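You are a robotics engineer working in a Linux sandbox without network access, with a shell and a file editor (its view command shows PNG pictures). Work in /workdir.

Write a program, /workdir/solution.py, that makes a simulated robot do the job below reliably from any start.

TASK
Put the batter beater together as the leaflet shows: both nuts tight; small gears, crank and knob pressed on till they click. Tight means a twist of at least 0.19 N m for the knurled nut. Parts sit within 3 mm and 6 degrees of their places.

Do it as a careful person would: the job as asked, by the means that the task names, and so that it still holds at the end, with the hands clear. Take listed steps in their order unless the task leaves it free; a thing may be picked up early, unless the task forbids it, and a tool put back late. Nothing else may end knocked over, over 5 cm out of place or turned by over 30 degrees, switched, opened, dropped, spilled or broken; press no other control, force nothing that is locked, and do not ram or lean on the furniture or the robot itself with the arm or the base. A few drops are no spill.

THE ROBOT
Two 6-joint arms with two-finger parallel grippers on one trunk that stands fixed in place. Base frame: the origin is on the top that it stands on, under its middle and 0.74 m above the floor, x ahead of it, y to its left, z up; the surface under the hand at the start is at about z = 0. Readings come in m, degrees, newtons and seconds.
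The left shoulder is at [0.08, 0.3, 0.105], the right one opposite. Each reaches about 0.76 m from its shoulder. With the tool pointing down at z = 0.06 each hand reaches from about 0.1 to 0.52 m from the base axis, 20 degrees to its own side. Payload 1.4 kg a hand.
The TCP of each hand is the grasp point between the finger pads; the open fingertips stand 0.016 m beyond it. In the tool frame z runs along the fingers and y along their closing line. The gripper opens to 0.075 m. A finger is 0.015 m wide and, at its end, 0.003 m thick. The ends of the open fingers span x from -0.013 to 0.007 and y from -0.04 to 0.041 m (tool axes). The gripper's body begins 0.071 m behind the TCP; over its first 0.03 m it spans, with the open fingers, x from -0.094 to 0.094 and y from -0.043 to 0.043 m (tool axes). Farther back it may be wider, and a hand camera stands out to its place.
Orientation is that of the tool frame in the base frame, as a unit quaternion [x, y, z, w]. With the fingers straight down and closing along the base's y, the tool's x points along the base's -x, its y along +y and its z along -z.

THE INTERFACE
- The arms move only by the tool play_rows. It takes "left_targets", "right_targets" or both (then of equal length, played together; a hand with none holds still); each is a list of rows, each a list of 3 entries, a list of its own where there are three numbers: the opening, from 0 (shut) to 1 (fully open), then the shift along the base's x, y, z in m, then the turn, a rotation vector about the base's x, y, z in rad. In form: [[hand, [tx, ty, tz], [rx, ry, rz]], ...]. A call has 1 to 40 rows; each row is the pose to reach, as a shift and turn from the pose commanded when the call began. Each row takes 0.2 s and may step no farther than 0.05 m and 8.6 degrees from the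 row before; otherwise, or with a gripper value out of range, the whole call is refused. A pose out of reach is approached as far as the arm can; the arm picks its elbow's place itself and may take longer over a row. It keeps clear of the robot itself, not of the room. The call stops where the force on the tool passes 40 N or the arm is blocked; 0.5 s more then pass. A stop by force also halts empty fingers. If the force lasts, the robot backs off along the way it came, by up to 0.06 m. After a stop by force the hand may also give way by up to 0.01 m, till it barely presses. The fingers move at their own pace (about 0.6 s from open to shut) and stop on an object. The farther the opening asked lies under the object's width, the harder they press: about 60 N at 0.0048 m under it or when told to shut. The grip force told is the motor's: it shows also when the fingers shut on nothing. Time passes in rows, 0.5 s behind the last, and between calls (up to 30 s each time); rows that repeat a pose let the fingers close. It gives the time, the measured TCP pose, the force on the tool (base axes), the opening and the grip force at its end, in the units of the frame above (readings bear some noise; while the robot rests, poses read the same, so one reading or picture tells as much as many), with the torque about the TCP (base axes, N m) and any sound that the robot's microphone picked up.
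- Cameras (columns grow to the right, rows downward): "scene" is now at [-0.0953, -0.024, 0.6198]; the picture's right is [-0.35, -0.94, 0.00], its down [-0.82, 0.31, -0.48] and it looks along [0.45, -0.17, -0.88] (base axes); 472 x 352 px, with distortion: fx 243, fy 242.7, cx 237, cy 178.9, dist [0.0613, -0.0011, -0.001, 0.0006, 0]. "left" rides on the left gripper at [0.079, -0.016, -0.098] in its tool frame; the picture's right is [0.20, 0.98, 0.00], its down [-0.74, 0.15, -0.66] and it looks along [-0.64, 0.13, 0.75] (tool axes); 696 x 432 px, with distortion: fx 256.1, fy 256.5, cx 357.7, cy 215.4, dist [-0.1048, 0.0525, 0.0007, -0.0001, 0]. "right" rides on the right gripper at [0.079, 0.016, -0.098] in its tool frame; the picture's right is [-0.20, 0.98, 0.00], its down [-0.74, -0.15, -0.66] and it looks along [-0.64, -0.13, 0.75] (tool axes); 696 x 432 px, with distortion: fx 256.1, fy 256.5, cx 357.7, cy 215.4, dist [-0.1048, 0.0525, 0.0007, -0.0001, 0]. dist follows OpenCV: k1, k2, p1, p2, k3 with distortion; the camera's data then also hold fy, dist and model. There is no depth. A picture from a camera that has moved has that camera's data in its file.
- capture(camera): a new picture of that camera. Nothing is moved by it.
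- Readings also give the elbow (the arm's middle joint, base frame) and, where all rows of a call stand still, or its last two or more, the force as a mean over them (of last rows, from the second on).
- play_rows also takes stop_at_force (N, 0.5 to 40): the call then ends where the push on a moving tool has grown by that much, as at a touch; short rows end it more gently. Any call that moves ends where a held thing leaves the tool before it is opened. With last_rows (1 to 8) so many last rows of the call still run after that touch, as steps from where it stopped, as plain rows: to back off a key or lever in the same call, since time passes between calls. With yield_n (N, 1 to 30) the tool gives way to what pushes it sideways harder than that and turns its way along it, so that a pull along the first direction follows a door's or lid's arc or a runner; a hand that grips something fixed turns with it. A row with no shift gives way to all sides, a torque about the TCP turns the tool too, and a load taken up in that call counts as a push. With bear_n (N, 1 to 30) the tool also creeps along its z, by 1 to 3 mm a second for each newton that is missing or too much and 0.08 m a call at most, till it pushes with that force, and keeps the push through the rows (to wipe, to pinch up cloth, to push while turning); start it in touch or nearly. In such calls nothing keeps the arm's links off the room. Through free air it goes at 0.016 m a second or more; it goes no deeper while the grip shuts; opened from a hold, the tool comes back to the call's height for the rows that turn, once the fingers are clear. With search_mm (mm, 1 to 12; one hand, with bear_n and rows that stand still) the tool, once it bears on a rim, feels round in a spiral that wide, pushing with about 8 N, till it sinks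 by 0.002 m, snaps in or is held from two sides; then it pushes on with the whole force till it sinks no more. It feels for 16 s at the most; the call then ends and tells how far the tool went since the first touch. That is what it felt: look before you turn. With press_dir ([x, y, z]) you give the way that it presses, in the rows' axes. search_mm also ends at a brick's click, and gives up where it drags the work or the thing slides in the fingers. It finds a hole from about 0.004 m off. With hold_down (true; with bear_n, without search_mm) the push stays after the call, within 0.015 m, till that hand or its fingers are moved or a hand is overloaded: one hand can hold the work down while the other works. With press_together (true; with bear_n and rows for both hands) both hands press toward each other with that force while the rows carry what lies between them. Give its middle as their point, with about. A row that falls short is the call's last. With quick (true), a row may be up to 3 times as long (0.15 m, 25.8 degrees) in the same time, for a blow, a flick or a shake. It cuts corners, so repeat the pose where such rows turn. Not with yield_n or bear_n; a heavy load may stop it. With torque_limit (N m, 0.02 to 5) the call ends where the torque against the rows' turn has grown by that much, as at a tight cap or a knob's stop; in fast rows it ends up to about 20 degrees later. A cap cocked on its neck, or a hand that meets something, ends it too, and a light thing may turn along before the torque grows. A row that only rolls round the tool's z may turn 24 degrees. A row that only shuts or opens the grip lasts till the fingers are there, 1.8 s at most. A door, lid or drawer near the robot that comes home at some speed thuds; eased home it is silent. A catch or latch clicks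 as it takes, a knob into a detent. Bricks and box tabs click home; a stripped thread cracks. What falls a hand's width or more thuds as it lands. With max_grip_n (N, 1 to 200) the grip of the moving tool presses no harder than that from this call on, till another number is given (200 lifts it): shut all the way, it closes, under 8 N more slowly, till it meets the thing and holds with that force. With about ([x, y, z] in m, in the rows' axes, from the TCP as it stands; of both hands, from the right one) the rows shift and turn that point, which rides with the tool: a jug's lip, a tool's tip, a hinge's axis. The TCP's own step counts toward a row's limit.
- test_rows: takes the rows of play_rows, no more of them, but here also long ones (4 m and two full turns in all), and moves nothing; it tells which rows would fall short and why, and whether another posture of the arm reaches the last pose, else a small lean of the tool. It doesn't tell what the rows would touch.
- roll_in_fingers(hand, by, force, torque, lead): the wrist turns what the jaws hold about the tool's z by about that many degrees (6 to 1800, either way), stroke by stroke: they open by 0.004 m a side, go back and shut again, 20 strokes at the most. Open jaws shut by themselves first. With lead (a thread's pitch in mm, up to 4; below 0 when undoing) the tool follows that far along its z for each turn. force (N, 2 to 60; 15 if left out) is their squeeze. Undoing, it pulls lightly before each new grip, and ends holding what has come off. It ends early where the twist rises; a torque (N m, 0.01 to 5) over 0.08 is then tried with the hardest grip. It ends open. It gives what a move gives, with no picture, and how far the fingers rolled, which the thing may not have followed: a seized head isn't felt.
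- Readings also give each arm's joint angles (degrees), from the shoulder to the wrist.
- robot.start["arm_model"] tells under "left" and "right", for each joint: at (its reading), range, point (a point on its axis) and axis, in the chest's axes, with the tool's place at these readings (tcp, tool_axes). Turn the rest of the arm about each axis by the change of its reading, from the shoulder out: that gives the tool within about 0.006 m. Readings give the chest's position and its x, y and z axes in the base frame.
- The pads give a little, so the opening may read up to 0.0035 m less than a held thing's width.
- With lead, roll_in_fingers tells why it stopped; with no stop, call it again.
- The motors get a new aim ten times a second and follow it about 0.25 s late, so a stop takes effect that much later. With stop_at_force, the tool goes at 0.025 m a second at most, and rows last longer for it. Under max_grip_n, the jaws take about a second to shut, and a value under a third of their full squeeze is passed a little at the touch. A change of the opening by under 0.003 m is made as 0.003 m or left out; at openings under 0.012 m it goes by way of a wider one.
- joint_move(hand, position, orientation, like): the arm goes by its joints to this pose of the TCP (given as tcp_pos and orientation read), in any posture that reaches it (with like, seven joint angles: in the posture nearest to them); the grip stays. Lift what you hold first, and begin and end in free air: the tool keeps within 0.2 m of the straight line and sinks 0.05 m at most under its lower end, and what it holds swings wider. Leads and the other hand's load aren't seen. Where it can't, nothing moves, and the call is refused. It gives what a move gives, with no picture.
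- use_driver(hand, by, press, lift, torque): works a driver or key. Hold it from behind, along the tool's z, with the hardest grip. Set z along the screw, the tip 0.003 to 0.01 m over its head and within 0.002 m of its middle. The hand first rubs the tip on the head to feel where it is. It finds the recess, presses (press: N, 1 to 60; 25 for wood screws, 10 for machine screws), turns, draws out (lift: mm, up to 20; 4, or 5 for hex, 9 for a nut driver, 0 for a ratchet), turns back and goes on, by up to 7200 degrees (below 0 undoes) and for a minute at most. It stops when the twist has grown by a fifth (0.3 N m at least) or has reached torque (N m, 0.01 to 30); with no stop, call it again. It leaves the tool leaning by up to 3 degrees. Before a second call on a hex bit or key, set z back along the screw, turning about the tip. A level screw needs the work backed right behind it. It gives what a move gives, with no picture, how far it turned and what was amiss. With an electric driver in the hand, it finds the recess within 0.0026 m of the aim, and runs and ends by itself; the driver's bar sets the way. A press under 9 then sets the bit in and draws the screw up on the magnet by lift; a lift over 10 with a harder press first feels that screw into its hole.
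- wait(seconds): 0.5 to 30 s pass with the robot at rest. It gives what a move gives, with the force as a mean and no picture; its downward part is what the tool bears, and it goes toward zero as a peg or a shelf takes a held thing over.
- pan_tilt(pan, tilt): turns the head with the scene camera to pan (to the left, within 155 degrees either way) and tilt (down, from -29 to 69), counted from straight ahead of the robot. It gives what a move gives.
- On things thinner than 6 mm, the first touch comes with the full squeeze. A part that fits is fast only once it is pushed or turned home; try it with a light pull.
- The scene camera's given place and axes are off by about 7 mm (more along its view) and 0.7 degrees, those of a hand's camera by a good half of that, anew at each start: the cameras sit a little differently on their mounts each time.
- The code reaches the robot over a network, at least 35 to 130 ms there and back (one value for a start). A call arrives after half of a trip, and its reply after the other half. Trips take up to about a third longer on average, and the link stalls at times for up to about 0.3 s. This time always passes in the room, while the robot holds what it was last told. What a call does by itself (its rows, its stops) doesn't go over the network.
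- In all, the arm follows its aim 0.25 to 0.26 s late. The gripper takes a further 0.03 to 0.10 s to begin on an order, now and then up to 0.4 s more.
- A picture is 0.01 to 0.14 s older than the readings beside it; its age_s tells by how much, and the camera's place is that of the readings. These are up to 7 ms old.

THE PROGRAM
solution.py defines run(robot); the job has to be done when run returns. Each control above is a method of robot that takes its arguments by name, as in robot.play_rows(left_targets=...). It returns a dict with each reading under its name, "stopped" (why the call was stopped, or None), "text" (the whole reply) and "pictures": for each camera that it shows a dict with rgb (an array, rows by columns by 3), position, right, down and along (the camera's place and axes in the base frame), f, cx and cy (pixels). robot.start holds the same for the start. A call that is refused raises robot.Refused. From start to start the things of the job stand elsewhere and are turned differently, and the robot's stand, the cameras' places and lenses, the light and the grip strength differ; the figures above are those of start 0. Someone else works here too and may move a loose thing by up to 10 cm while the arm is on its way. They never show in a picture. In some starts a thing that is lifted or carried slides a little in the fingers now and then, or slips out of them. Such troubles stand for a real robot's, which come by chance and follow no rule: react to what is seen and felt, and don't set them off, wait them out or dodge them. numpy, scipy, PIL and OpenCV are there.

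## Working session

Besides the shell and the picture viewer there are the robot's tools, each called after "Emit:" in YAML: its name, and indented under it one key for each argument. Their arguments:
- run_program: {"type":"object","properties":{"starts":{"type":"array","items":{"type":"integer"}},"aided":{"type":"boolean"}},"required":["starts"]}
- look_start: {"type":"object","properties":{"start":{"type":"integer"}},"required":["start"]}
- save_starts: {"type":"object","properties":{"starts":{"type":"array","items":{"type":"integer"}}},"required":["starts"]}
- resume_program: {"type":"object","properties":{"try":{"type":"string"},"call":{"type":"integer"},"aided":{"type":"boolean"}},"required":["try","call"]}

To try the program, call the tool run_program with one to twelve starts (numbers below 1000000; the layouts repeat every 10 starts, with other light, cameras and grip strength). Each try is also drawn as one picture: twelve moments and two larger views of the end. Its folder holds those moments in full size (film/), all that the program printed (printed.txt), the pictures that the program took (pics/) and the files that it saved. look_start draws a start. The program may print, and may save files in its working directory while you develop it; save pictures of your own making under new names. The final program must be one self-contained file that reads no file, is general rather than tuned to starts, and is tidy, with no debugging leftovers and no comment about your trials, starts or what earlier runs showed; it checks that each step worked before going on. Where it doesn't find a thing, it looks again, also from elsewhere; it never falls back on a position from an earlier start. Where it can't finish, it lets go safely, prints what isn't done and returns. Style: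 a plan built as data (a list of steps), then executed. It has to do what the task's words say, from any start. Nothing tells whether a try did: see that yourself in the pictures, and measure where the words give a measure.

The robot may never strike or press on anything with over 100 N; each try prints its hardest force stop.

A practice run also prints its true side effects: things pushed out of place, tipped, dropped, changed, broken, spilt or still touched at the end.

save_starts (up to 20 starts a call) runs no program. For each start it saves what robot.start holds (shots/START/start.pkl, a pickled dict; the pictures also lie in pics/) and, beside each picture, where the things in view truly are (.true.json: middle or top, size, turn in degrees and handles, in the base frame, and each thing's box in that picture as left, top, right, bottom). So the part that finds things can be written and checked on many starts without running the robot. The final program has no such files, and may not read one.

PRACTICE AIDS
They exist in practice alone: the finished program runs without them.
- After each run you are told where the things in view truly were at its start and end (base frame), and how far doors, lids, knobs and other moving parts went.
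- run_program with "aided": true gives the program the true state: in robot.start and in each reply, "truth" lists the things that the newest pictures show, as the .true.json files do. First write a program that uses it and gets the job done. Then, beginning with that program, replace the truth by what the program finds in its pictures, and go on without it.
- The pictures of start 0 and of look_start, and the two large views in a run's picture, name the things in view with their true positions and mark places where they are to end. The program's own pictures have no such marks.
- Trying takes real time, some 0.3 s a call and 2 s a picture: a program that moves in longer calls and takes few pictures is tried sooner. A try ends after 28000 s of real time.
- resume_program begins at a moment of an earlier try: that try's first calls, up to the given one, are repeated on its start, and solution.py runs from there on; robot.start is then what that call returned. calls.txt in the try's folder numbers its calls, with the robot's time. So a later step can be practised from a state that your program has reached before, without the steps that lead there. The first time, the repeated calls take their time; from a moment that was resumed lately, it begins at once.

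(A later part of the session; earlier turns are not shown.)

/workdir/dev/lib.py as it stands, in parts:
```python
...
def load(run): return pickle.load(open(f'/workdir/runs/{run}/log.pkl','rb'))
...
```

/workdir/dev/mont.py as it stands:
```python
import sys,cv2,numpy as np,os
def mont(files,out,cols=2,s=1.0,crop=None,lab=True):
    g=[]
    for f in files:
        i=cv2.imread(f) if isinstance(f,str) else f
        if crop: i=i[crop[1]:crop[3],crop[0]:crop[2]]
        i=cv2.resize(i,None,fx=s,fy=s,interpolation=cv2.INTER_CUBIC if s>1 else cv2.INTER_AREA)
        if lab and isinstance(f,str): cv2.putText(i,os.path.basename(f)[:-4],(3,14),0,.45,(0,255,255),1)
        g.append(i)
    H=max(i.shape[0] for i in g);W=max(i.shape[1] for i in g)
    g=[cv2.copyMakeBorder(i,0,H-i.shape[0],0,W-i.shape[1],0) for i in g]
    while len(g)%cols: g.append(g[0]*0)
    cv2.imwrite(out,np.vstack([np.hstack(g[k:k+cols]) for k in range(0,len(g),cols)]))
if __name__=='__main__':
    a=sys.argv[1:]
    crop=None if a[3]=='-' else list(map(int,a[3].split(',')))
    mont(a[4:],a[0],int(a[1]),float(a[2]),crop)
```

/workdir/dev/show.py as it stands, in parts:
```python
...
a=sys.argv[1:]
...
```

```bash
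cd /workdir && cat src/g_room.py src/h_finding.py
```

```text
# ---------------------------------------------------------------- the room, and keeping clear of it

MAST = np.array([(-0.1, 0, z, 0.05) for z in np.arange(0, 0.7, 0.04)])
ARMS_APART = 0.03
PASSING = 0.025
LEVELS = np.array([0, 7.9, 17]) * MM


class Thing:
    """A thing in the room: lying loose, held in a hand, or in its place in the beater."""

    def __init__(self, kind, pose):
        self.kind, self.shape, self.pose = kind, SHAPES[kind], pose
        self.grip, self.fitted = None, False

    @property
    def middle(self):
        return carry(self.pose, self.shape.middle)

    @property
    def cloud(self):
        return carry(self.pose, self.shape.cloud)

    def squared(self):
        """The pose that stands squarely on the table, the board or the plates' rest, if the thing about does."""
        up = Z * np.sign(self.pose[2, 2])
        pose = shift(self.middle) @ turn(np.cross(self.pose[:3, 2], up)) @ shift(-self.middle) @ self.pose
        pose[:3, :3] = Rotation.align_vectors([up, pose[:3, 0]], [Z, X], [np.inf, 1])[0].as_matrix()
        lowest = min(carry(pose, self.shape.cloud)[:, 2].min(), pose[2, 3])
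        pose[2, 3] += min(LEVELS - lowest, key=abs)
        change = (carry(pose, self.shape.cloud) - self.cloud)[:, 2]
        return pose if np.ptp(change) < 4.5 * MM and abs(change.mean()) < 3.6 * MM else None

    def loosely(self, fit, spread):
        """The thing's frame for a fit: free to slide, and also to tip unless it stands squarely."""
        pose, swing = self.squared(), spread / self.shape.radius
        spreads = [spread] * 3 + [swing] * 3 if pose is None else [spread, spread, 0.2 * MM, 0, 0, swing]
        return [shift(self.middle), fit.loose(spreads), shift(-self.middle) @ (self.pose if pose is None else pose)]

    def overlaps(self, other):
        """Whether two things that were found would fill the same place."""
        if other.grip is not None or "board" in (self.kind, other.kind):
            return False
        smaller, larger = sorted((self, other), key=lambda thing: thing.shape.radius)
        return np.mean(cKDTree(larger.cloud).query(smaller.cloud)[0] < 4 * MM) > 0.3


class Room:
    """What is known to stand on the table. Until it is surveyed, all of its height counts as taken."""

    def __init__(self, rig):
        self.rig, self.things, self.clutter = rig, [], np.zeros((0, 3))
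        self.level, self.far_side, self.rng = 0.175, 0.57, np.random.default_rng(0)

    def first(self, kind):
        return next((thing for thing in self.things if thing.kind == kind), None)

    def lacks(self, kind):
        return LOOKS[kind].count - sum(thing.kind == kind for thing in self.things)

    def floor(self, points):
        """Height of the table or the parts board under some points."""
        heights = np.full(points.shape[:-1], self.level, float)
        board = self.first("board")
        if board:
            inside = np.abs(carry(inv(board.pose), points)[..., :2]) < board.shape.cloud[:, :2].max(axis=0)
            heights[inside.all(axis=-1)] = LEVELS[1]
        return heights

    def resting(self, shape, pose):
        """The pose raised or lowered till the shape touches the floor."""
        points = carry(pose, shape.cloud)
        return shift(0, 0, (self.floor(points) - points[:, 2]).max()) @ pose

    def space(self, arm, without=(), besides=None, alone=False):
        """The free space for an arm, leaving out some things and adding some points."""
        clouds = [thing.cloud for thing in self.things if thing.grip is None and thing not in without]
        clouds += [self.clutter, [(9, 9, 9)]] + ([] if besides is None else [besides])
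        other = self.rig.other(arm)
        return Space(self, arm, np.vstack(clouds), None if alone else bulk(other, other.q))


def bulk(arm, q):
    """Coarse spheres, as rows of middle and radius, round an arm and what it holds."""
    middles, radii, _ = arm_spheres(arm.chain, q, arm.gap)
    spheres = np.c_[middles, radii][(radii > 13 * MM) | (np.arange(len(radii)) % 4 == 0)]
    if arm.load:
        points = carry(arm.chain.tool(q) @ arm.load.grip, arm.load.shape.sparse[::4])
        spheres = np.vstack([spheres, np.c_[points, np.full(len(points), -0.6 * ARMS_APART)]])
    return spheres


class Space:
    """Tells how far an arm stays from everything else, and finds it a way."""

    def __init__(self, room, arm, cloud, other):
        self.room, self.arm, self.tree = room, arm, cKDTree(cloud)
        self.robot = MAST if other is None else np.vstack([MAST, other])

    def distance(self, points):
        """From points to the nearest thing or the floor, up to a few centimetres."""
        nearest = self.tree.query(points, distance_upper_bound=0.08)[0]
        return np.minimum(nearest, np.minimum(points[..., 2] - self.room.floor(points), self.room.far_side - points[..., 0]))

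    def clearance(self, q, gap=None, load=None):
        """Room left round the arm for each joint vector, also round a load given as points in the tool's frame."""
        result = np.full(len(q), -1.0)
        reached = slack(q) > 0
        if not reached.any():
            return result
        middles, radii, links = arm_spheres(self.arm.chain, q[reached], self.arm.gap if gap is None else gap)
        outer, inner = links > 1, links == 1
        least = np.minimum((self.distance(middles[:, outer]) - radii[outer]).min(axis=1),
                           (self.tree.query(middles[:, inner], distance_upper_bound=0.08)[0] - radii[inner]).min(axis=1))
        coarse = (radii > 13 * MM) | (np.arange(len(radii)) % 4 == 0)
        hand, trunk = coarse & (links == 6), links < 2
        apart = cdist(middles[:, coarse].reshape(-1, 3), self.robot[:, :3]) - self.robot[:, 3]
        least = np.minimum(least, (apart.min(axis=1).reshape(len(least), -1) - radii[coarse]).min(axis=1) - ARMS_APART)
        folded = np.linalg.norm(middles[:, hand, None] - middles[:, None, trunk], axis=-1) - radii[hand, None] - radii[trunk]
        least = np.minimum(least, folded.min(axis=(1, 2)))
        if load is not None:
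            points = carry(self.arm.chain.tool(q[reached]), load)
            near_robot = np.vstack([self.robot, np.c_[middles[0], radii][links == 0]])
            apart = cdist(points[:, ::4].reshape(-1, 3), near_robot[:, :3]) - near_robot[:, 3]
            least = np.minimum(least, np.minimum(self.distance(points).min(axis=1), apart.reshape(len(least), -1).min(axis=1)))
        result[reached] = np.minimum(least, 0.04)
        return result

    def way(self, goal, rng):
        """Joint vectors that lead from where the arm is to a goal, passing things at a safe distance."""
        arm = self.arm
        load = carry(arm.load.grip, arm.load.shape.sparse) if arm.load else None
        ends = np.array([arm.q, goal])
        tips, snug = arm.chain.tool(ends)[:, :3, 3], self.clearance(ends, load=load) - 3 * MM

        def spare(q):
            away = cdist(arm.chain.tool(q)[:, :3, 3], tips)
            return self.clearance(q, load=load) - np.minimum((snug + 0.15 * away).min(axis=1), PASSING)

        def passable(start, end):
            count = 3 + int(np.abs(end - start) @ REACHES / 0.015)
            line = np.linspace(start, end, count)[1:-1]
            return all((spare(line[first::4]) >= 0).all() for first in range(min(4, len(line))))

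        if passable(*ends):
            return [goal]
        raised = [q + np.array([0, -back, 0, -tip, 0, 0]) * DEG for q in ends for back in (6, 14, 25, 40) for tip in (0, 25)]
        around = np.array(raised)[rng.integers(len(raised), size=150)]
        blend = rng.random((150, 6)) * (rng.random((150, 6)) < 0.5)
        around += blend * (around[::-1] - around) + rng.standard_normal((150, 6)) * np.array([12, 12, 15, 15, 15, 20]) * DEG
        nodes = np.vstack([raised, around])
        nodes = np.vstack([ends, nodes[spare(nodes) > 3 * MM][:70]])
        costs = cdist(nodes * (REACHES + 0.1), nodes * (REACHES + 0.1)) + 0.03
        costs[0, 1], proven = np.inf, set()
        for _ in range(400):
            lengths, before = dijkstra(costs, indices=0, return_predecessors=True)
            if np.isinf(lengths[1]):
                break
            route = [1]
            while route[0]:
                route.insert(0, before[route[0]])
            for leg in set(zip(route, route[1:])) - proven:
                if not passable(*nodes[list(leg)]):
                    costs[leg] = np.inf
                    break
                proven.add(leg)
            else:
                return list(nodes[route[1:]])
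        return None


# ---------------------------------------------------------------- finding things on the table

CELL = 2 * MM
TABLE = ((0.04, -0.72), (0.68, 0.64))


def table_grid(region, height, cell):
    grid = np.meshgrid(*(np.arange(low, high, cell) for low, high in zip(*region)), [height], indexing="ij")
    return np.stack(grid, axis=-1)[:, :, 0]


def table_features(picture):
    """For each pixel: its colour against the table's, and how near it is to an edge; nothing where the robot is."""
    logs = np.log(cv2.GaussianBlur(picture.rgb.astype(np.float32), (0, 0), 0.7) + 4)
    colours = np.dstack([logs.mean(axis=2), logs[..., 0] - logs[..., 1], logs[..., 2] - logs[..., 1]])
    softer = np.log(np.exp(logs) + 8)
    slope = np.sqrt(sum(cv2.Scharr(softer, -1, dx, 1 - dx) ** 2 for dx in (0, 1)).sum(axis=2)) / 32
    features = np.dstack([colours, cv2.GaussianBlur(np.clip((slope - 0.02) / 0.06, 0, 1), (0, 0), 1.5)])
    features[picture.covered(picture.blockers, 8)] = np.nan
    pixels = picture.project(table_grid(((0.08, -0.65), (0.6, 0.5)), 0, 0.008).reshape(-1, 3))
    seen = sample(features, pixels[picture.shows(pixels)])[:, :3]
    seen = seen[(np.abs(seen[:, 1:] - [-0.11, 0.03]) < 0.13).all(axis=1)]
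    if len(seen) < 100:
        return np.full_like(features, np.nan)
    table = np.median(seen, axis=0)
    for _ in range(5):
        table = np.average(seen, axis=0, weights=np.exp(-0.5 * np.sum(((seen - table) / [0.4, 0.03, 0.03]) ** 2, axis=1)))
    return features - np.float32([*table, 0])


def likeness(colours, colour):
    """From 0 to 1: how much these colours are like the given one."""
    spread = 0.045 + 0.25 * np.linalg.norm(colour[1:]) + 0.3 * (colour[0] < -1)
    return np.exp(-0.5 * np.sum(((colours[..., :3] - colour) / [0.4, spread, spread]) ** 2, axis=-1))


def presence(features, look):
    """From 0 to 1: how much these features speak for a thing with that look."""
    coloured = 0 if look.colour is None else likeness(features, look.colour)
    metallic = np.exp(-np.maximum(np.abs(features[..., 1:3] - [0.15, -0.12]).max(axis=-1) - 0.25, 0) / 0.15)
    glint = np.maximum(features[..., 3], np.clip((features[..., 0] - 0.1) / 0.2, 0, 1) * (features[..., 1] > 0.04))
    return np.float32(np.maximum(coloured, look.shiny * metallic * glint))


def opened(image, width):
    """An image without its bright patches that are less than so many cells wide."""
    return cv2.morphologyEx(np.float32(image), cv2.MORPH_OPEN, cv2.getStructuringElement(cv2.MORPH_ELLIPSE, (width, width)))


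def bulky(bare):
    """The cells of a view from above that belong to something much larger than a small part."""
    return ndimage.binary_dilation(opened(ndimage.binary_closing(bare < 0.5, iterations=2), 27), iterations=2)


def footprint(points):
    """Filters that average over a patch shaped like these points from above, and over a border round it."""
    reach = int(np.abs(points[:, :2]).max() / CELL) + 9
    patch = np.zeros((2 * reach + 1,) * 2, bool)
    patch[tuple((points[:, :2] / CELL).round().astype(int).T + reach)] = True
    patch = ndimage.binary_closing(patch, np.ones((3, 3)))
    gap = ndimage.distance_transform_edt(~patch)
    border = (gap > 2) & (gap < 8)
    return np.float32(patch / patch.sum()), np.float32(border / border.sum())


class Search:
    """Looks for things in a set of pictures whose poses are known."""

    def __init__(self, room, pictures, region=TABLE):
        self.room, self.pictures, self.region = room, pictures, region
        self.top_views = {}
        for picture in pictures:
            if picture.features is None:
                picture.features = table_features(picture)

    def features_at(self, points):
        """What most pictures show at some points of the room."""
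        stack = np.full((len(self.pictures),) + points.shape[:-1] + (4,), np.nan, np.float32)
        for layer, picture in zip(stack, self.pictures):
            pixels, sight = picture.project(points), picture.pose[:3, 3] - points
            seen = picture.shows(pixels) & (sight[..., 2] > 0.33 * np.linalg.norm(sight, axis=-1))
            layer[seen] = sample(picture.features, pixels[seen])
        count = np.isfinite(stack).sum(axis=0)
        stack.sort(axis=0)
        return np.nan_to_num(np.take_along_axis(stack, (count * [0.49, 0.49, 0.49, 0.3]).astype(int)[None], 0)[0]) * (count > 1)

    def top_view(self, height):
        if height not in self.top_views:
            self.top_views[height] = self.features_at(table_grid(self.region, height, CELL))
        return self.top_views[height]

    def bareness(self, features, points):
        """From 0 to 1: how much features seen at some points look like the bare table or board."""
        table = likeness(features * np.float32([0.5, 1, 1, 1]), np.zeros(3))
        return np.maximum(table, likeness(features, LOOKS["board"].colour) * (self.room.floor(points) > 0))

    def hints(self, kind, limit):
        """Places where the view from above suggests a kind of thing: some rough poses for each."""
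        look, shape = LOOKS[kind], SHAPES[kind]
        grid, view = table_grid(self.region, look.seen_at, CELL), self.top_view(look.seen_at)
        signs = view[..., 3].copy() if kind == "pot" else presence(np.dstack([view[..., :3], opened(view[..., 3], 7)]), look)
        bare = self.bareness(view, grid)
        if kind in SMALL:
            signs[bulky(bare)] = 0
        for thing in self.room.things:
            if thing.kind != "board" and thing.grip is None:
                low = thing.cloud[thing.cloud[:, 2] < look.seen_at + 0.03, :2]
                taken = cKDTree(low).query(grid[..., :2], distance_upper_bound=5 * MM)[0] < 1
                signs[taken], bare[taken] = 0, 0.7
        against = np.float32(0.5 * signs + (0.4 if kind in SMALL else 0.2) * (1 - bare) + 0.4 * signs * (kind == "pot"))
        answers = []
        for rest in look.rests:
            count = 48 if kind in LARGE else 1 if shape.is_round and abs(rest[2, 2]) > 0.99 else 24
            poses = turns(2, np.arange(count) * 2 * np.pi / count) @ rest @ shift(-shape.middle)
            answers.append((poses, np.array([
                cv2.filter2D(signs, -1, patch, borderType=cv2.BORDER_CONSTANT) - cv2.filter2D(against, -1, border)
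                for patch, border in (footprint(carry(pose, shape.cloud)) for pose in poses)])))
        best = np.max([strengths.max(axis=0) for _, strengths in answers], axis=0)
        for _ in range(limit):
            if best.max() < 0.1:
                return
            apart = np.linalg.norm(grid - grid.reshape(-1, 3)[best.argmax()], axis=-1)
            near, guesses = apart < np.clip(0.35 * shape.radius, 0.008, 0.016), []
            for poses, strengths in answers:
                chosen = np.argsort(-strengths[:, near].max(axis=1))[:1 if kind in LARGE else 3]
                for k in np.union1d(chosen, (chosen + len(poses) // 2) % len(poses)):
                    guesses.append(shift(grid[near][strengths[k, near].argmax()] * [1, 1, 0]) @ poses[k])
            yield guesses
            best[apart < max(0.6 * shape.radius, 0.02)] = 0

    def best_views(self, point, count=8):
        """The pictures that show a point from nearest."""
        clear = [picture for picture in self.pictures if picture.shows(picture.project(point), 10)
                 and not hidden(picture.pose[:3, 3], point[None], picture.blockers)[0]]
        return sorted(clear, key=lambda picture: np.linalg.norm(picture.pose[:3, 3] - point))[:count]

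    def trial(self, kind, pose, pictures, spread):
        """A fit of one thing that may move about its middle by the spreads given."""
        fit, middle = Fit(), carry(pose, SHAPES[kind].middle)
        for picture in pictures:
            fit.view(picture, [picture.pose])
        fit.thing(SHAPES[kind], [shift(middle), fit.loose(spread), shift(-middle) @ pose])
        for thing in self.room.things:
            if thing.kind in ("pot", "stand") and thing.grip is None:
                fit.thing(thing.shape, [thing.pose])
        return fit

    def examine(self, kind, poses):
        """Fits a thing's outline from each of some rough poses; gives the best one's merit and pose."""
        look, shape = LOOKS[kind], SHAPES[kind]
        lever = max(shape.radius, 0.02)
        spread = [4 * MM, 4 * MM, 2 * MM, 2 * MM / lever, 2 * MM / lever, 4 * MM / lever]
        if kind in SMALL and np.ptp(self.room.floor(carry(poses[0], shape.cloud))) > 0:
            poses, spread[3:5] = poses[:1] + poses, [4.5 * MM / lever] * 2
        if not self.room.things:
            spread = [4 * MM, 4 * MM, 5 * MM, 1 * DEG, 1 * DEG, 2 * DEG]
        pictures = self.best_views(carry(poses[0], shape.middle) * [1, 1, 0] + look.seen_at * Z)
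        if len(pictures) < 2:
            return 0.0, poses[0]
        fits = [self.trial(kind, shift(perch * Z) @ self.room.resting(shape, pose), pictures, spread)
                for pose in poses for perch in look.perches]
        scores = [fit.seek([0], np.arange(6), self.room.rng, 1500 if number < 2 else 600) for number, fit in enumerate(fits)]
        results = []
        for fit in (fits[k] for k in np.argsort(scores)[-3:]):
            fit = self.trial(kind, fit.pose(fit.things[0][1]), pictures, 1.5 * np.array(spread))
            fit.refine([0], (3, 2, 1.5))
            support, mass = fit.support(0)
            results.append((support * mass / (mass + 25), fit.pose(fit.things[0][1])))
        support, pose = max(results, key=lambda result: result[0])
        present = presence(self.features_at(carry(pose, shape.sparse)), look).mean()
        return support / look.outline * min(0.5 + present, 1), pose

    def find(self, kinds):
        """Adds the things of these kinds that the room still lacks, the clearest first."""
        found = []
        for kind in filter(self.room.lacks, kinds):
            clear = []
            for poses in self.hints(kind, 24 if LOOKS[kind].shiny else 5):
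                merit, pose = self.examine(kind, poses)
                thing = Thing(kind, pose)
                found.append((merit, thing))
                if merit > 0.95 and not any(map(thing.overlaps, clear)):
                    clear.append(thing)
                if len(clear) == self.room.lacks(kind):
                    break
        self.log = found
        for merit, thing in sorted(found, key=lambda entry: -entry[0]):
            if merit > 0.55 and self.room.lacks(thing.kind) and not any(map(thing.overlaps, self.room.things)):
                self.room.things.append(thing)

    def clutter(self, landmarks):
        """Points on all that stands on the table besides the things that were found."""
        grid, view = table_grid(self.region, 12 * MM, CELL), self.top_view(12 * MM)
        taken = (bulky(self.bareness(view, grid)) & (self.room.floor(grid) == 0))[::3, ::3]
        feet, brown = grid[::3, ::3][taken] * [1, 1, 0], likeness(view, LOOKS["board"].colour)[::3, ::3][taken] > 0.4
        apart = cKDTree(np.vstack([thing.cloud[:, :2] for thing in self.room.things])).query(feet[:, :2])[0]
        sheet = leaflet_plane(landmarks)
        rise = (feet[:, 0] - sheet[0] - sheet[1] * feet[:, 1]) / sheet[2]
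        slopes = [feet + height * Z + (height - rise)[:, None] * sheet[2] * X for height in np.arange(0, 0.28, 0.007)]
        leaflets = np.vstack([slope[(rise > 0) & (rise < 0.04)] for slope in slopes] + [feet[rise > 0] + rise[rise > 0, None] * Z])
        columns = feet[(apart > 0.03) & (rise < -0.02), None] + np.arange(0.02, 0.11, 0.01)[:, None] * Z
        free = np.zeros(columns.shape[:2])
        for picture in self.pictures:
            bare = np.maximum(likeness(picture.features * np.float32([0.5, 1, 1, 1]), np.zeros(3)),
                              likeness(picture.features, LOOKS["board"].colour))
            free += sample(opened(bare > 0.5, 5), picture.project(columns)) > 0.5
        return thinned(np.vstack([feet[brown & (rise < 0)] + LEVELS[2] * Z, leaflets, columns[free < 2]]), 6 * MM)


def leaflet_plane(landmarks):
    """The leaning leaflets' face as a, b and c in x = a + b y + c z."""
    high = landmarks[(landmarks[:, 2] > 0.03) & (landmarks[:, 0] > 0.45)]
    if len(high) < 30:
        return np.array([9, 0, 1])
    terms, weights = np.c_[np.ones(len(high)), high[:, 1:]], np.ones(len(high))
    for spread in np.geomspace(0.03, 0.002, 8):
        plane = np.linalg.lstsq(terms * weights[:, None], high[:, 0] * weights, rcond=None)[0]
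        weights = 1 / (1 + ((terms @ plane - high[:, 0]) / spread) ** 2)
    return plane
```

```bash
cd /workdir && cat dev/ex6.py dev/sv.py dev/det1.py dev/clut.py dev/lib.py; ls runs start0 start0/pics v | head -100
```

```text
import pickle,time
SURVEY = np.array([(45, 31, 60, 80, 57, -108), (72, -40, 129, 83, 54, -99), (41, 6, 77, 76, 2, -107), (-51, -18, 97, 74, 20, -81), (61, 3, 66, 83, -5, 95), (4, -22, 126, 17, -59, 107), (-50, 35, 55, 66, -51, 108), (-28, 14, 78, 85, -60, 76), (-62, 0, 100, 71, -48, 101), (-67, -23, 106, 84, -19, 111)])*DEG
PARKED=np.array([-60,-35,105,75,0,0])*DEG
def mirrored(arm,q): return q*[-arm.chain.side,1,1,1,-arm.chain.side,-arm.chain.side]
def run(robot):
    rig=Rig(robot);room=Room(rig);rng=np.random.default_rng(0);P=[];T={}
    call=rig.call
    def spy(c,**a):
        r=call(c,**a)
        for t in r.get('truth') or []:
            if 'centre' in t:T[t['name'],tuple(np.round(t['centre'],2))]=t
        return r
    rig.call=spy
    def go(arm,q):
        w=room.space(arm).way(q,rng)
        if w is None: print('noway',arm.hand,(q/DEG).round());return False
        arm.follow(w);return True
    for arm in rig.arms.values(): arm.follow([arm.q+np.array([0,-28,0,0,0,0])*DEG])
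    for arm in rig.arms.values(): go(arm,mirrored(arm,PARKED))
    for arm in rig.arms.values():
        for k,q in enumerate(SURVEY):
            if go(arm,mirrored(arm,q)):P.append(rig.capture(arm.hand))
            if k==1:
                rig.call('pan_tilt',pan=-28*arm.chain.side,tilt=58)
        go(arm,mirrored(arm,PARKED))
        P.append(rig.capture('scene'))
    rig.call('pan_tilt',pan=0,tilt=55);P.append(rig.capture('scene'))
    pickle.dump(([p.__dict__ for p in P],list(T.values())),open('survey.pkl','wb'))
    if abs(robot.start['left_tcp_pos'][0]-.3986)<.001:
        L,R=rig.arms['left'],rig.arms['right']
        def pose(p,yaw,pitch): return shift(p)@turns(2,yaw*DEG)@turns(1,(180-pitch)*DEG)
        go(R,R.chain.solve(pose([.3,-.05,.25],50,40)))
        for yaw,off in((-50,[0,0,0]),(-20,[.0,0,.06]),(-70,[.08,0,0]),(-70,[-.08,0,0.02])):
            go(L,L.chain.solve(pose(np.array([.3,.2,.27])+off,yaw,50)))
            rows=[[1,[0,-.01*k,0],[0,0,0]] for k in range(1,31)]
            r=robot.test_rows(left_targets=rows);print({k:v for k,v in r.items() if k!='pictures'})
            qs=L.chain.solve(np.array([shift(0,-.01*k,0)@L.tool for k in range(1,31)]))
            m,ra,_=arm_spheres(L.chain,qs,L.gap);m2,r2,_=arm_spheres(R.chain,R.q,R.gap)
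            print([int(1e3*(cdist(a,m2)-ra[:,None]-r2).min()) for a in np.nan_to_num(m)])
exec(open('/workdir/dev/lib.py').read())
def survey(n,run='008'):
    D,T=pickle.load(open(f'/workdir/runs/{run}_start{n}/survey.pkl','rb'));P=[]
    for d in D:
        p=Picture.__new__(Picture);p.__dict__.update(d);p.features=None;p.joints={h:q-BACKLASH*np.tanh(p.lags[h]/(.1*DEG)) if hasattr(p,'lags') else q for h,q in p.joints.items()};p.blockers=np.zeros((0,FACES,4));P.append(p)
    return P,T
def bgr(p,flip=True):
    i=np.ascontiguousarray(p.rgb[...,::-1]);return np.ascontiguousarray(i[::-1,::-1]) if flip and p.camera!='scene' else i
def cal(n): return pickle.load(open(f'/workdir/v/cal8_{n}.pkl','rb'))
def room8(n):
    ch,P,pts,T,th=pickle.load(open(f'/workdir/v/room8_{n}.pkl','rb'));room=Room(None);room.level=0;room.things=[Thing(*t) for t in th];return ch,P,pts,T,room
exec(open('/workdir/dev/sv.py').read())
def gauge2d(room,T):
    A=[];B=[]
    for th in room.things:
        c=[np.array(t['centre']) for t in T if NAMES.get(t['name'])==th.kind]
        if c:
            c=min(c,key=lambda c:np.linalg.norm(c-th.middle))
            if np.linalg.norm(c-th.middle)<.04 and abs(th.pose[2,2])>.999:A.append(th.middle[:2]);B.append(c[:2])
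    A=np.array(A)@[1,1j];B=np.array(B)@[1,1j];r=np.sum((A-A.mean())*np.conj(B-B.mean()));r/=abs(r);t=A.mean()-r*B.mean()
    return shift(t.real,t.imag,0)@turns(2,np.angle(r)),np.abs(A-r*B-t)
def report(room,T,log):
    G,res=gauge2d(room,T)
    TT=[(NAMES.get(t['name'],t['name'].split()[-1]),carry(G,t['centre']),t) for t in T];good=[];bad=[];rej=[]
    for m,th in sorted(log,key=lambda e:-e[0]):
        c=th.middle;near=min(TT,key=lambda t:np.linalg.norm((t[1]-c)[:2]));d=np.linalg.norm((near[1]-c)[:2]);ok=near[0]==th.kind and d<.006
        tl=np.arccos(min(1,th.pose[2,2]))/DEG;ok=ok and abs(tl-near[2]['tilt'])<7
        if th in room.things:(good if ok else bad).append(f"{th.kind[:3]} {m:.2f}"+('' if ok else f" ({near[0]} d{d*1e3:.0f} t{tl:.0f}/{near[2].get('tilt')})"))
        elif not ok:rej.append(f"{th.kind[:3]}@{near[0][:3] if d<.03 else '-'} {m:.2f}")
    print(f' res {res.mean()*1e3:.1f}/{res.max()*1e3:.1f} ok',len(good),good[-3:],'BAD',bad,'lacks',[k for k in LOOKS if room.lacks(k)],'rej',rej[:3],flush=True)
if __name__=='__main__':
  for n in map(int,sys.argv[1:]):
    P,T=survey(n);ch={h:Chain(h) for h in HANDS};t0=time.time();log=[]
    room=Room(None);room.level=0
    C=Calibration(ch,P);C.by_landmarks()
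    S=Search(room,P);S.find(['stand']);log+=S.log;C.level_by(room.first('stand'))
    for kinds in (LARGE,SMALL,SMALL):
        if any(map(room.lacks,kinds)):
            S=Search(room,P);S.find(kinds);log+=S.log;C.by_things(room.things)
    print(n,f'{time.time()-t0:.0f}s',end='');report(room,T,log)
    pts=C.landmarks.points([p.pose for p in P])
    for p in P:p.slopes=p.grain=p.features=None
    pickle.dump((ch,P,pts,T,[(t.kind,t.pose) for t in room.things]),open(f'v/room8_{n}.pkl','wb'))
exec(open('/workdir/dev/sv.py').read())
ims=[]
for n in map(int,sys.argv[1:]):
    ch,P,pts,T,room=room8(n);room.things=[t for t in room.things if t.kind!='board'];S=Search(room,P);S.find(['board']);t0=time.time();c=S.clutter(pts);print(n,len(c),time.time()-t0,leaflet_plane(pts),heading(room.first('board').pose[:3,0])/DEG)
    im=np.zeros((450,950,3),np.uint8)
    for q,col in [(c[np.argsort(c[:,2])],None)]+[(t.cloud,(255,255,255)) for t in room.things]:
        for p in q:cv2.circle(im,(int((.64-p[1])*700),int((.68-p[0])*700)),1 if col is None else 0,col or cv2.applyColorMap(np.uint8([[min(255,p[2]*2000)]]),cv2.COLORMAP_JET)[0,0].tolist(),-1)
    ims.append(im)
mont(ims,'v/a.png',2,1)
import os,sys,glob,pickle,time,json
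os.environ.setdefault('OMP_NUM_THREADS','1')
sys.path.insert(0,'/workdir/dev')
for _f in sorted(glob.glob('/workdir/src/*.py')):
    exec(compile(open(_f).read(),_f,'exec'))
from mont import mont
np.set_printoptions(precision=3,suppress=True,linewidth=170)
def load(run): return pickle.load(open(f'/workdir/runs/{run}/log.pkl','rb'))
def overlay(fit,picture,s=3,box=None,numbers=None,margin=25,flip=True,gam=.8,dots=True):
    views=fit.views;fit.views=[v for v in views if v[0] is picture]
    tr=list(fit.trace(range(len(fit.things)) if numbers is None else numbers));fit.views=views
    if not tr and box is None: return None
    if box is None:
        px=np.vstack([t['pixels'] for t in tr]);box=np.r_[px.min(0)-margin,px.max(0)+margin]
    x0,y0,x1,y1=box
    if s>20: s=s/max(x1-x0,y1-y0)
    i=cv2.warpAffine(np.ascontiguousarray(picture.rgb[...,::-1]),np.array([[s,0,-x0*s],[0,s,-y0*s]],float),(int((x1-x0)*s),int((y1-y0)*s)),flags=cv2.INTER_CUBIC)
    i=(255*(i/255.)**gam).astype(np.uint8)
    for t in tr if dots else []:
        for p,r in zip(t['pixels'],t['rows']):
            cv2.circle(i,tuple(int(v) for v in (p-[x0,y0])*s*16),14,(0,255,0) if r[6]>.5 else (255,0,255),-1,cv2.LINE_AA,4)
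    return np.ascontiguousarray(i[::-1,::-1]) if flip and picture.camera!='scene' else i
def Pic(c,d,j,g):
    p=Picture(c,d);p.joints=j;p.gaps=g;p.lags={h:np.zeros(6) for h in HANDS};return p
def old_pictures(run):
    """Pictures of an early log with joints from the picture's pose."""
    L=load(run);ch={h:Chain(h) for h in HANDS};off={}
    for h in HANDS:
        d=[(Picture(h,l['pic']).pose@inv(ch[h].mount))[:3,3]-l['state'][h+'_tcp_pos'] for l in L if l['cam']==h]
        off[h]=np.mean(d,0) if d else np.zeros(3)
    P=[]
    for l in L:
        p=Pic(l['cam'],l['pic'],{h:ch[h].motors(l['state'][h+'_joint angles'],l['state'][h+'_tcp_pos']) for h in HANDS},{h:l['state'][h+'_finger_gap'] for h in HANDS})
        if l['cam'] in HANDS:
            h=l['cam'];c=Chain(h);c.sag=np.zeros(6)
            p.joints[h]=joint_angles(c.base,shift(-off[h])@p.pose@inv(c.mount));T=shift(l['cmd'][h][0]);T[:3,:3]=l['cmd'][h][1];p.lags[h]=joint_angles(c.base,T)-p.joints[h]
        p.tag=l['tag'];p.truth=l['truth'];P.append(p)
    return P
class ShapeFit(Fit):
    """Fit with shape parameters (dev)."""
    def __init__(s):
        super().__init__();s.fam={};s.of={}
    def family(s,name,build,p0,sd):
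        p0=np.array(p0,float);idx=len(s.x)+np.arange(len(p0));s.x=np.r_[s.x,np.zeros(len(p0))]
        s.fam[name]=(build,p0,np.broadcast_to(np.array(sd,float),p0.shape),idx)
    def params(s,name):
        b,p0,sd,idx=s.fam[name];return p0+sd*s.x[idx]
    def sigma(s,name):
        b,p0,sd,idx=s.fam[name];return sd*np.sqrt(np.diag(np.linalg.inv(s.information))[idx])
    def member(s,name,frame,*args,trust=1.,only=None):
        k=s.thing(s.fam[name][0](s.params(name),*args),frame,trust,only);s.of[k]=(name,args);return k
    def refine_all(s,reaches=(3,2,1.5),extra=None,numbers=None):
        for reach in reaches:
            var={}
            for k,key in s.of.items():
                b,p0,sd,idx=s.fam[key[0]];p=s.params(key[0])
                if key not in var: var[key]=[b(p,*key[1])]+[b(p+1e-4*e,*key[1]) for e in np.eye(len(p))]
                s.things[k]=(var[key][0],)+s.things[k][1:]
            prior,pull=np.eye(len(s.x)),-s.x
            if extra:
                m=extra(s);prior,pull=prior+m[0],pull+m[1]
            G=[];poses={}
            for t in s.trace(range(len(s.things)) if numbers is None else numbers):
                k=t['thing'];moves=np.einsum('ni,nij->nj',t['normals'],t['lens'])
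                used=np.flatnonzero(np.abs(t['twists']).sum(0)>1e-12);J=moves@t['twists'][:,used]
                if k in s.of:
                    if k not in poses:poses[k]=s.pose(s.things[k][1])
                    pose=poses[k];eye=carry(inv(pose),t['picture'].pose[:3,3]);V=var[s.of[k]];b,p0,sd,idx=s.fam[s.of[k][0]]
                    base=V[0].edges(eye,s.SPACING);sel=cKDTree(base[:,:3]).query(t['rows'][:,:3])[1];cols=[]
                    for v in V[1:]:
                        e=v.edges(eye,s.SPACING)
                        d=(e[sel,:3]-base[sel,:3])/1e-4 if len(e)==len(base) else np.zeros((len(sel),3))
                        d[np.linalg.norm(d,axis=1)>.02]=0
                        cols.append(((d@pose[:3,:3].T)*moves[:,:3]).sum(1))
                    J=np.c_[J,np.array(cols).T*sd];used=np.r_[used,idx]
                G.append((used,J,t['weights'],*t['picture'].crossings(t['pixels'],t['normals'],reach+1)))
            step=np.zeros(len(s.x))
            for blur in np.geomspace(.7*reach,max(.55,.3*reach),5):
                H,g=prior.copy(),pull.copy()
                for used,J,w,pl,st in G:
                    l=st*np.exp(-.5*((pl-(J@step[used])[:,None])/blur)**2);l*=(w/(l.sum(1)+.15)/(blur**2+.5))[:,None]
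                    H[np.ix_(used,used)]+=(J.T*l.sum(1))@J;g[used]+=J.T@(l*pl).sum(1)
                step=np.linalg.solve(H,g)
            s.x+=step;s.information=H
def start_pictures(n):
    S=pickle.load(open(f'/workdir/shots/{n}/start.pkl','rb'));ch={h:Chain(h) for h in HANDS}
    return {c:Pic(c,d,{h:ch[h].motors(S[h+'_joint angles'],S[h+'_tcp_pos']) for h in HANDS},{h:S[h+'_finger_gap'] for h in HANDS}) for c,d in S['pictures'].items()}
NAMES={'beater stand':'stand','beating pot':'pot','gear bridge':'bridge','gear cover':'cover','wire beater':'beater','small gear':'small gear','drive gear':'drive gear','spacer sleeve':'sleeve','knurled nut':'nut','crank arm':'crank','crank knob':'knob'}
def all_truth(P):
    T={}
    for p in P:
        for t in p.truth or []:
            if 'centre' in t:T.setdefault((t['name'],tuple(np.round(t['centre'],2))),t)
    return list(T.values())
runs:
002_start0
003_start0
004_start0
004_start3
005_start0
006_start0
007_start0
008_start0
008_start1
008_start2
008_start3
008_start4
008_start5
008_start6
008_start7
008_start8
008_start9

start0:
pics

start0/pics:
000_left.json
000_left.png
000_right.json
000_right.png
000_scene.json
000_scene.png

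v:
S_004_start0.pkl
S_004_start3.pkl
a.png
anch0.pkl
anch3.pkl
b.png
ba_004_start0.pkl
ba_004_start3.pkl
cal8_0.pkl
cal8_1.pkl
cal8_2.pkl
cal8_3.pkl
cal8_4.pkl
cal8_5.pkl
cal8_6.pkl
cal8_7.pkl
cal8_8.pkl
cal8_9.pkl
cal_004_start0.pkl
cal_004_start3.pkl
fit0.pkl
gauge0.pkl
gauge1.pkl
gauge2.pkl
gauge3.pkl
gauge4.pkl
gauge5.pkl
gauge6.pkl
gauge7.pkl
gauge8.pkl
gauge9.pkl
grid0.png
grid4.png
grid8.png
handeye.pkl
o0
o1
o1.txt
o2
o2.txt
o3
room8_0.pkl
room8_1.pkl
room8_2.pkl
room8_3.pkl
room8_4.pkl
room8_5.pkl
room8_6.pkl
room8_7.pkl
room8_8.pkl
room8_9.pkl
s0.png
set0.pkl
tracks_004_start0.pkl
tracks_004_start3.pkl
```

View /workdir/start0/pics/000_scene.png

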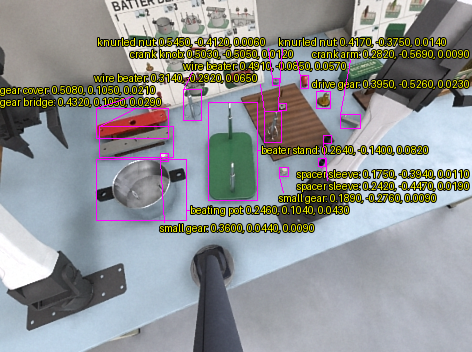

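```bash
cd /workdir && python3 - <<'E'
import json,glob
for n in range(10):
    T={}
    for f in glob.glob(f'shots/{n}/**/*.true.json',recursive=True):
        d=json.load(open(f))
        d=d if isinstance(d,list) else d.get('things',d)
        for t in d:
            if 'centre' in t: T[t['name'],tuple(t['centre'])]=t
    if n==0: print(list(T.values())[0])
    print(n,'; '.join(f"{k[0].split()[-1][:6]}({k[1][0]*1e3:.0f},{k[1][1]*1e3:.0f},{k[1][2]*1e3:.0f}) y{t.get('yaw')}"+(f" t{t['tilt']}" if t.get('tilt') else '') for k,t in sorted(T.items())))
E
ls runs/003_start0 runs/003_start0/pics | head -40
```

```text
{'name': 'beater stand', 'centre': [0.264, -0.14, 0.082], 'size': [0.23, 0.135, 0.164], 'yaw': -18.0, 'tilt': 0, 'foot_top_z': [0.0, 0.164]}
0 stand(264,-140,82) y-18.0; pot(246,104,43) y-92.0; arm(282,-569,9) y34.0 t90; knob(503,-505,12) y-98.0 t83; gear(395,-526,23) y-6.0; bridge(432,105,29) y-90.0; cover(508,105,21) y-90.0; nut(417,-375,14) y-174.0; nut(545,-412,6) y-141.0; divide(288,-652,51) y0.0; gear(189,-276,9) y15.0; gear(360,44,9) y173.0; sleeve(175,-394,11) y-179.0; sleeve(242,-447,19) y54.0; beater(314,-292,65) y141.0; beater(491,-85,57) y42.0
1 stand(319,-69,82) y-88.0; pot(271,236,43) y-119.0; arm(299,-283,17) y18.0 t90; knob(273,-392,20) y3.0 t82; gear(488,-143,23) y-82.0; bridge(432,155,29) y-90.0; cover(508,155,21) y-90.0; nut(202,-364,6) y43.0; nut(431,-487,6) y161.0; divide(288,-602,51) y0.0; gear(154,-32,9) y-40.0; gear(193,-224,9) y82.0; sleeve(461,-22,11) y178.0; sleeve(496,-10,11) y-13.0; beater(359,-479,57) y-35.0; beater(490,-480,57) y-90.0
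2 stand(309,-79,82) y-90.0; pot(246,171,43) y-11.0; arm(355,-443,17) y124.0 t90; knob(246,-444,20) y147.0 t82; gear(441,-222,23) y-166.0; bridge(432,105,29) y-90.0; cover(508,105,21) y-90.0; nut(157,-315,6) y172.0; nut(186,-17,6) y168.0; divide(288,-652,51) y0.0; gear(387,-298,17) y93.0; gear(538,-465,9) y103.0; sleeve(293,-525,11) y84.0; sleeve(430,-474,19) y-136.0; beater(449,-139,57) y-89.0; beater(457,-58,57) y-38.0
3 board(373,-268,18) y-90.0; stand(214,25,82) y14.0; pot(263,284,43) y103.0; arm(219,-437,9) y29.0 t90; knob(175,-249,12) y-72.0 t82; gear(575,-344,23) y75.0; bridge(432,205,29) y-90.0; cover(508,205,21) y-90.0; nut(412,-329,14) y-76.0; nut(487,-51,6) y0.0; gear(366,-360,17) y57.0; gear(428,-372,17) y21.0; sleeve(122,-256,11) y-73.0; sleeve(409,18,11) y77.0; beater(149,-119,57) y-126.0; beater(319,-173,65) y-34.0
4 stand(199,120,82) y174.0; pot(260,440,43) y-102.0; arm(284,-166,17) y-60.0 t90; knob(416,22,12) y115.0 t82; gear(420,-234,28) y-175.0 t17; bridge(328,252,12) y177.0; cover(508,355,21) y-90.0; nut(79,-35,6) y53.0; nut(487,26,6) y-28.0; rest(470,355,9) y-90.0; gear(170,-320,9) y105.0; gear(502,-118,17) y147.0; sleeve(129,-20,11) y79.0; sleeve(481,-209,19) y131.0; beater(487,95,57) y-156.0; beater(592,-194,57) y-84.0
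5 board(373,-318,18) y-90.0; stand(216,-121,82) y-2.0; pot(261,251,43) y-72.0; arm(503,-52,9) y50.0 t90; knob(492,-238,19) y40.0 t82; gear(426,-222,31) y80.0; bridge(307,40,12) y-11.0; cover(478,176,21) y-86.0; nut(364,-227,14) y-72.0; nut(443,-421,14) y-60.0; gear(374,-127,9) y24.0; gear(509,-177,9) y73.0; sleeve(236,-385,19) y-79.0; sleeve(426,-159,11) y132.0; beater(236,-463,57) y85.0; beater(621,-355,15) y28.0 t103
6 board(373,-368,18) y-90.0; stand(268,-64,82) y70.0; pot(253,203,43) y-99.0; arm(466,-107,9) y163.0 t90; knob(483,-444,20) y5.0 t82; gear(438,-180,23) y-29.0; bridge(430,157,28) y90.0 t9; cover(496,81,21) y-94.0; nut(274,-554,6) y-132.0; nut(488,-382,14) y-179.0; rest(458,83,9) y-94.0; gear(380,-275,17) y157.0; sleeve(256,-489,8) y5.0 t90; sleeve(521,-155,11) y-165.0; beater(399,-335,65) y38.0; beater(465,-577,15) y-169.0 t103
7 stand(324,128,82) y-88.0; pot(279,458,43) y-62.0; arm(139,127,9) y154.0 t90; knob(295,-229,17) y-118.0 t63; gear(145,42,23) y47.0; bridge(432,355,29) y-90.0; cover(508,355,21) y-90.0; nut(123,-117,6) y-168.0; nut(434,216,6) y7.0; rest(470,355,9) y-90.0; gear(219,25,9) y-66.0; gear(414,-272,9) y-120.0; sleeve(178,-240,11) y51.0; sleeve(469,-214,19) y-16.0; beater(301,-145,65) y110.0; beater(457,-30,65) y-117.0
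8 stand(318,240,82) y-90.0; pot(218,493,43) y148.0; arm(187,-175,9) y76.0 t90; knob(360,108,12) y73.0 t83; gear(150,33,23) y-37.0; bridge(432,455,29) y-90.0; cover(508,455,21) y-90.0; nut(300,2,14) y-39.0; nut(615,-79,6) y-55.0; divide(373,-365,51) y-90.0; gear(297,-199,9) y-94.0; gear(474,-178,9) y-46.0; sleeve(205,321,11) y-13.0; sleeve(214,259,11) y162.0; beater(457,275,57) y69.0; beater(459,166,57) y8.0
9 stand(322,138,82) y-93.0; pot(247,387,43) y19.0; arm(143,-112,9) y150.0 t90; knob(503,-126,20) y27.0 t82; gear(146,117,23) y90.0; bridge(432,355,29) y-90.0; cover(508,355,21) y-90.0; nut(207,96,6) y0.0; nut(399,-220,14) y-78.0; rest(470,355,9) y-90.0; gear(411,-159,17) y-80.0; gear(484,137,9) y-18.0; sleeve(340,-166,19) y63.0; sleeve(439,76,11) y23.0; beater(99,45,57) y-109.0; beater(240,-160,65) y-12.0
runs/003_start0:
calls.txt
film
film.png
log.pkl
pics
printed.txt
solution.py

runs/003_start0/pics:
000_left.json
000_left.png
000_right.json
000_right.png
000_scene.json
000_scene.png
004_right.json
004_right.png
009_right.json
009_right.png
014_right.json
014_right.png
019_right.json
019_right.png
023_right.json
023_right.png
028_right.json
028_right.png
033_right.json
033_right.png
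038_right.json
038_right.png
042_right.json
042_right.png
049_left.json
049_left.png
054_left.json
054_left.png
059_left.json
059_left.png
```

```bash
cd /workdir && cat dev/show.py dev/mont.py dev/zoom.py; ls runs/003_start0/pics/*.png | wc -l; python3 - <<'E'
import sys;sys.path.insert(0,'dev')
import cv2,glob,numpy as np
from mont import mont
fs=sorted(glob.glob('runs/003_start0/pics/*.png'))[3:]
print(fs)
mont([cv2.imread(f)[::-1,::-1].copy() for f in fs[:12]],'v/a.png',3,.85)
E
```

```text
import sys,pickle,cv2,numpy as np
sys.path.insert(0,'/workdir/dev')
from mont import mont
# show.py run out cols scale crop idx...
a=sys.argv[1:]
L=pickle.load(open(f'runs/{a[0]}/log.pkl','rb'))
crop=None if a[4]=='-' else list(map(int,a[4].split(',')))
ims=[]
for k in a[5:]:
    i=np.ascontiguousarray(L[int(k)]['pic']['rgb'][...,::-1])
    if crop:i=i[crop[1]:crop[3],crop[0]:crop[2]]
    if L[int(k)]['cam']!='scene': i=i[::-1,::-1]
    s=float(a[3]);i=cv2.resize(i,None,fx=s,fy=s,interpolation=cv2.INTER_CUBIC)
    cv2.putText(i,k+' '+str(L[int(k)]['tag']),(3,14),0,.45,(0,255,255),1);ims.append(i)
mont(ims,a[1],int(a[2]))
import sys,cv2,numpy as np,os
def mont(files,out,cols=2,s=1.0,crop=None,lab=True):
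    g=[]
    for f in files:
        i=cv2.imread(f) if isinstance(f,str) else f
        if crop: i=i[crop[1]:crop[3],crop[0]:crop[2]]
        i=cv2.resize(i,None,fx=s,fy=s,interpolation=cv2.INTER_CUBIC if s>1 else cv2.INTER_AREA)
        if lab and isinstance(f,str): cv2.putText(i,os.path.basename(f)[:-4],(3,14),0,.45,(0,255,255),1)
        g.append(i)
    H=max(i.shape[0] for i in g);W=max(i.shape[1] for i in g)
    g=[cv2.copyMakeBorder(i,0,H-i.shape[0],0,W-i.shape[1],0) for i in g]
    while len(g)%cols: g.append(g[0]*0)
    cv2.imwrite(out,np.vstack([np.hstack(g[k:k+cols]) for k in range(0,len(g),cols)]))
if __name__=='__main__':
    a=sys.argv[1:]
    crop=None if a[3]=='-' else list(map(int,a[3].split(',')))
    mont(a[4:],a[0],int(a[1]),float(a[2]),crop)
import cv2,numpy as np
def zoom(rgb,box,s,gam=1.,step=20):
    x0,y0,x1,y1=box
    M=np.array([[s,0,-x0*s],[0,s,-y0*s]],float)
    i=cv2.warpAffine(np.ascontiguousarray(rgb[...,::-1]),M,(int((x1-x0)*s),int((y1-y0)*s)),flags=cv2.INTER_CUBIC)
    if gam!=1:i=(255*(i/255.)**gam).astype(np.uint8)
    if step:
      for x in range(-(-x0//step)*step,x1,step):
        cv2.putText(i,str(x),(int((x-x0)*s)-10,10),0,.35,(0,255,255),1)
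        for y in range(-(-y0//step)*step,y1,step): cv2.circle(i,(int((x-x0)*s),int((y-y0)*s)),1,(0,255,255),-1)
      for y in range(-(-y0//step)*step,y1,step): cv2.putText(i,str(y),(0,int((y-y0)*s)+4),0,.35,(0,255,255),1)
    return i
18
['runs/003_start0/pics/004_right.png', 'runs/003_start0/pics/009_right.png', 'runs/003_start0/pics/014_right.png', 'runs/003_start0/pics/019_right.png', 'runs/003_start0/pics/023_right.png', 'runs/003_start0/pics/028_right.png', 'runs/003_start0/pics/033_right.png', 'runs/003_start0/pics/038_right.png', 'runs/003_start0/pics/042_right.png', 'runs/003_start0/pics/049_left.png', 'runs/003_start0/pics/054_left.png', 'runs/003_start0/pics/059_left.png', 'runs/003_start0/pics/063_left.png', 'runs/003_start0/pics/068_left.png', 'runs/003_start0/pics/073_left.png']
```

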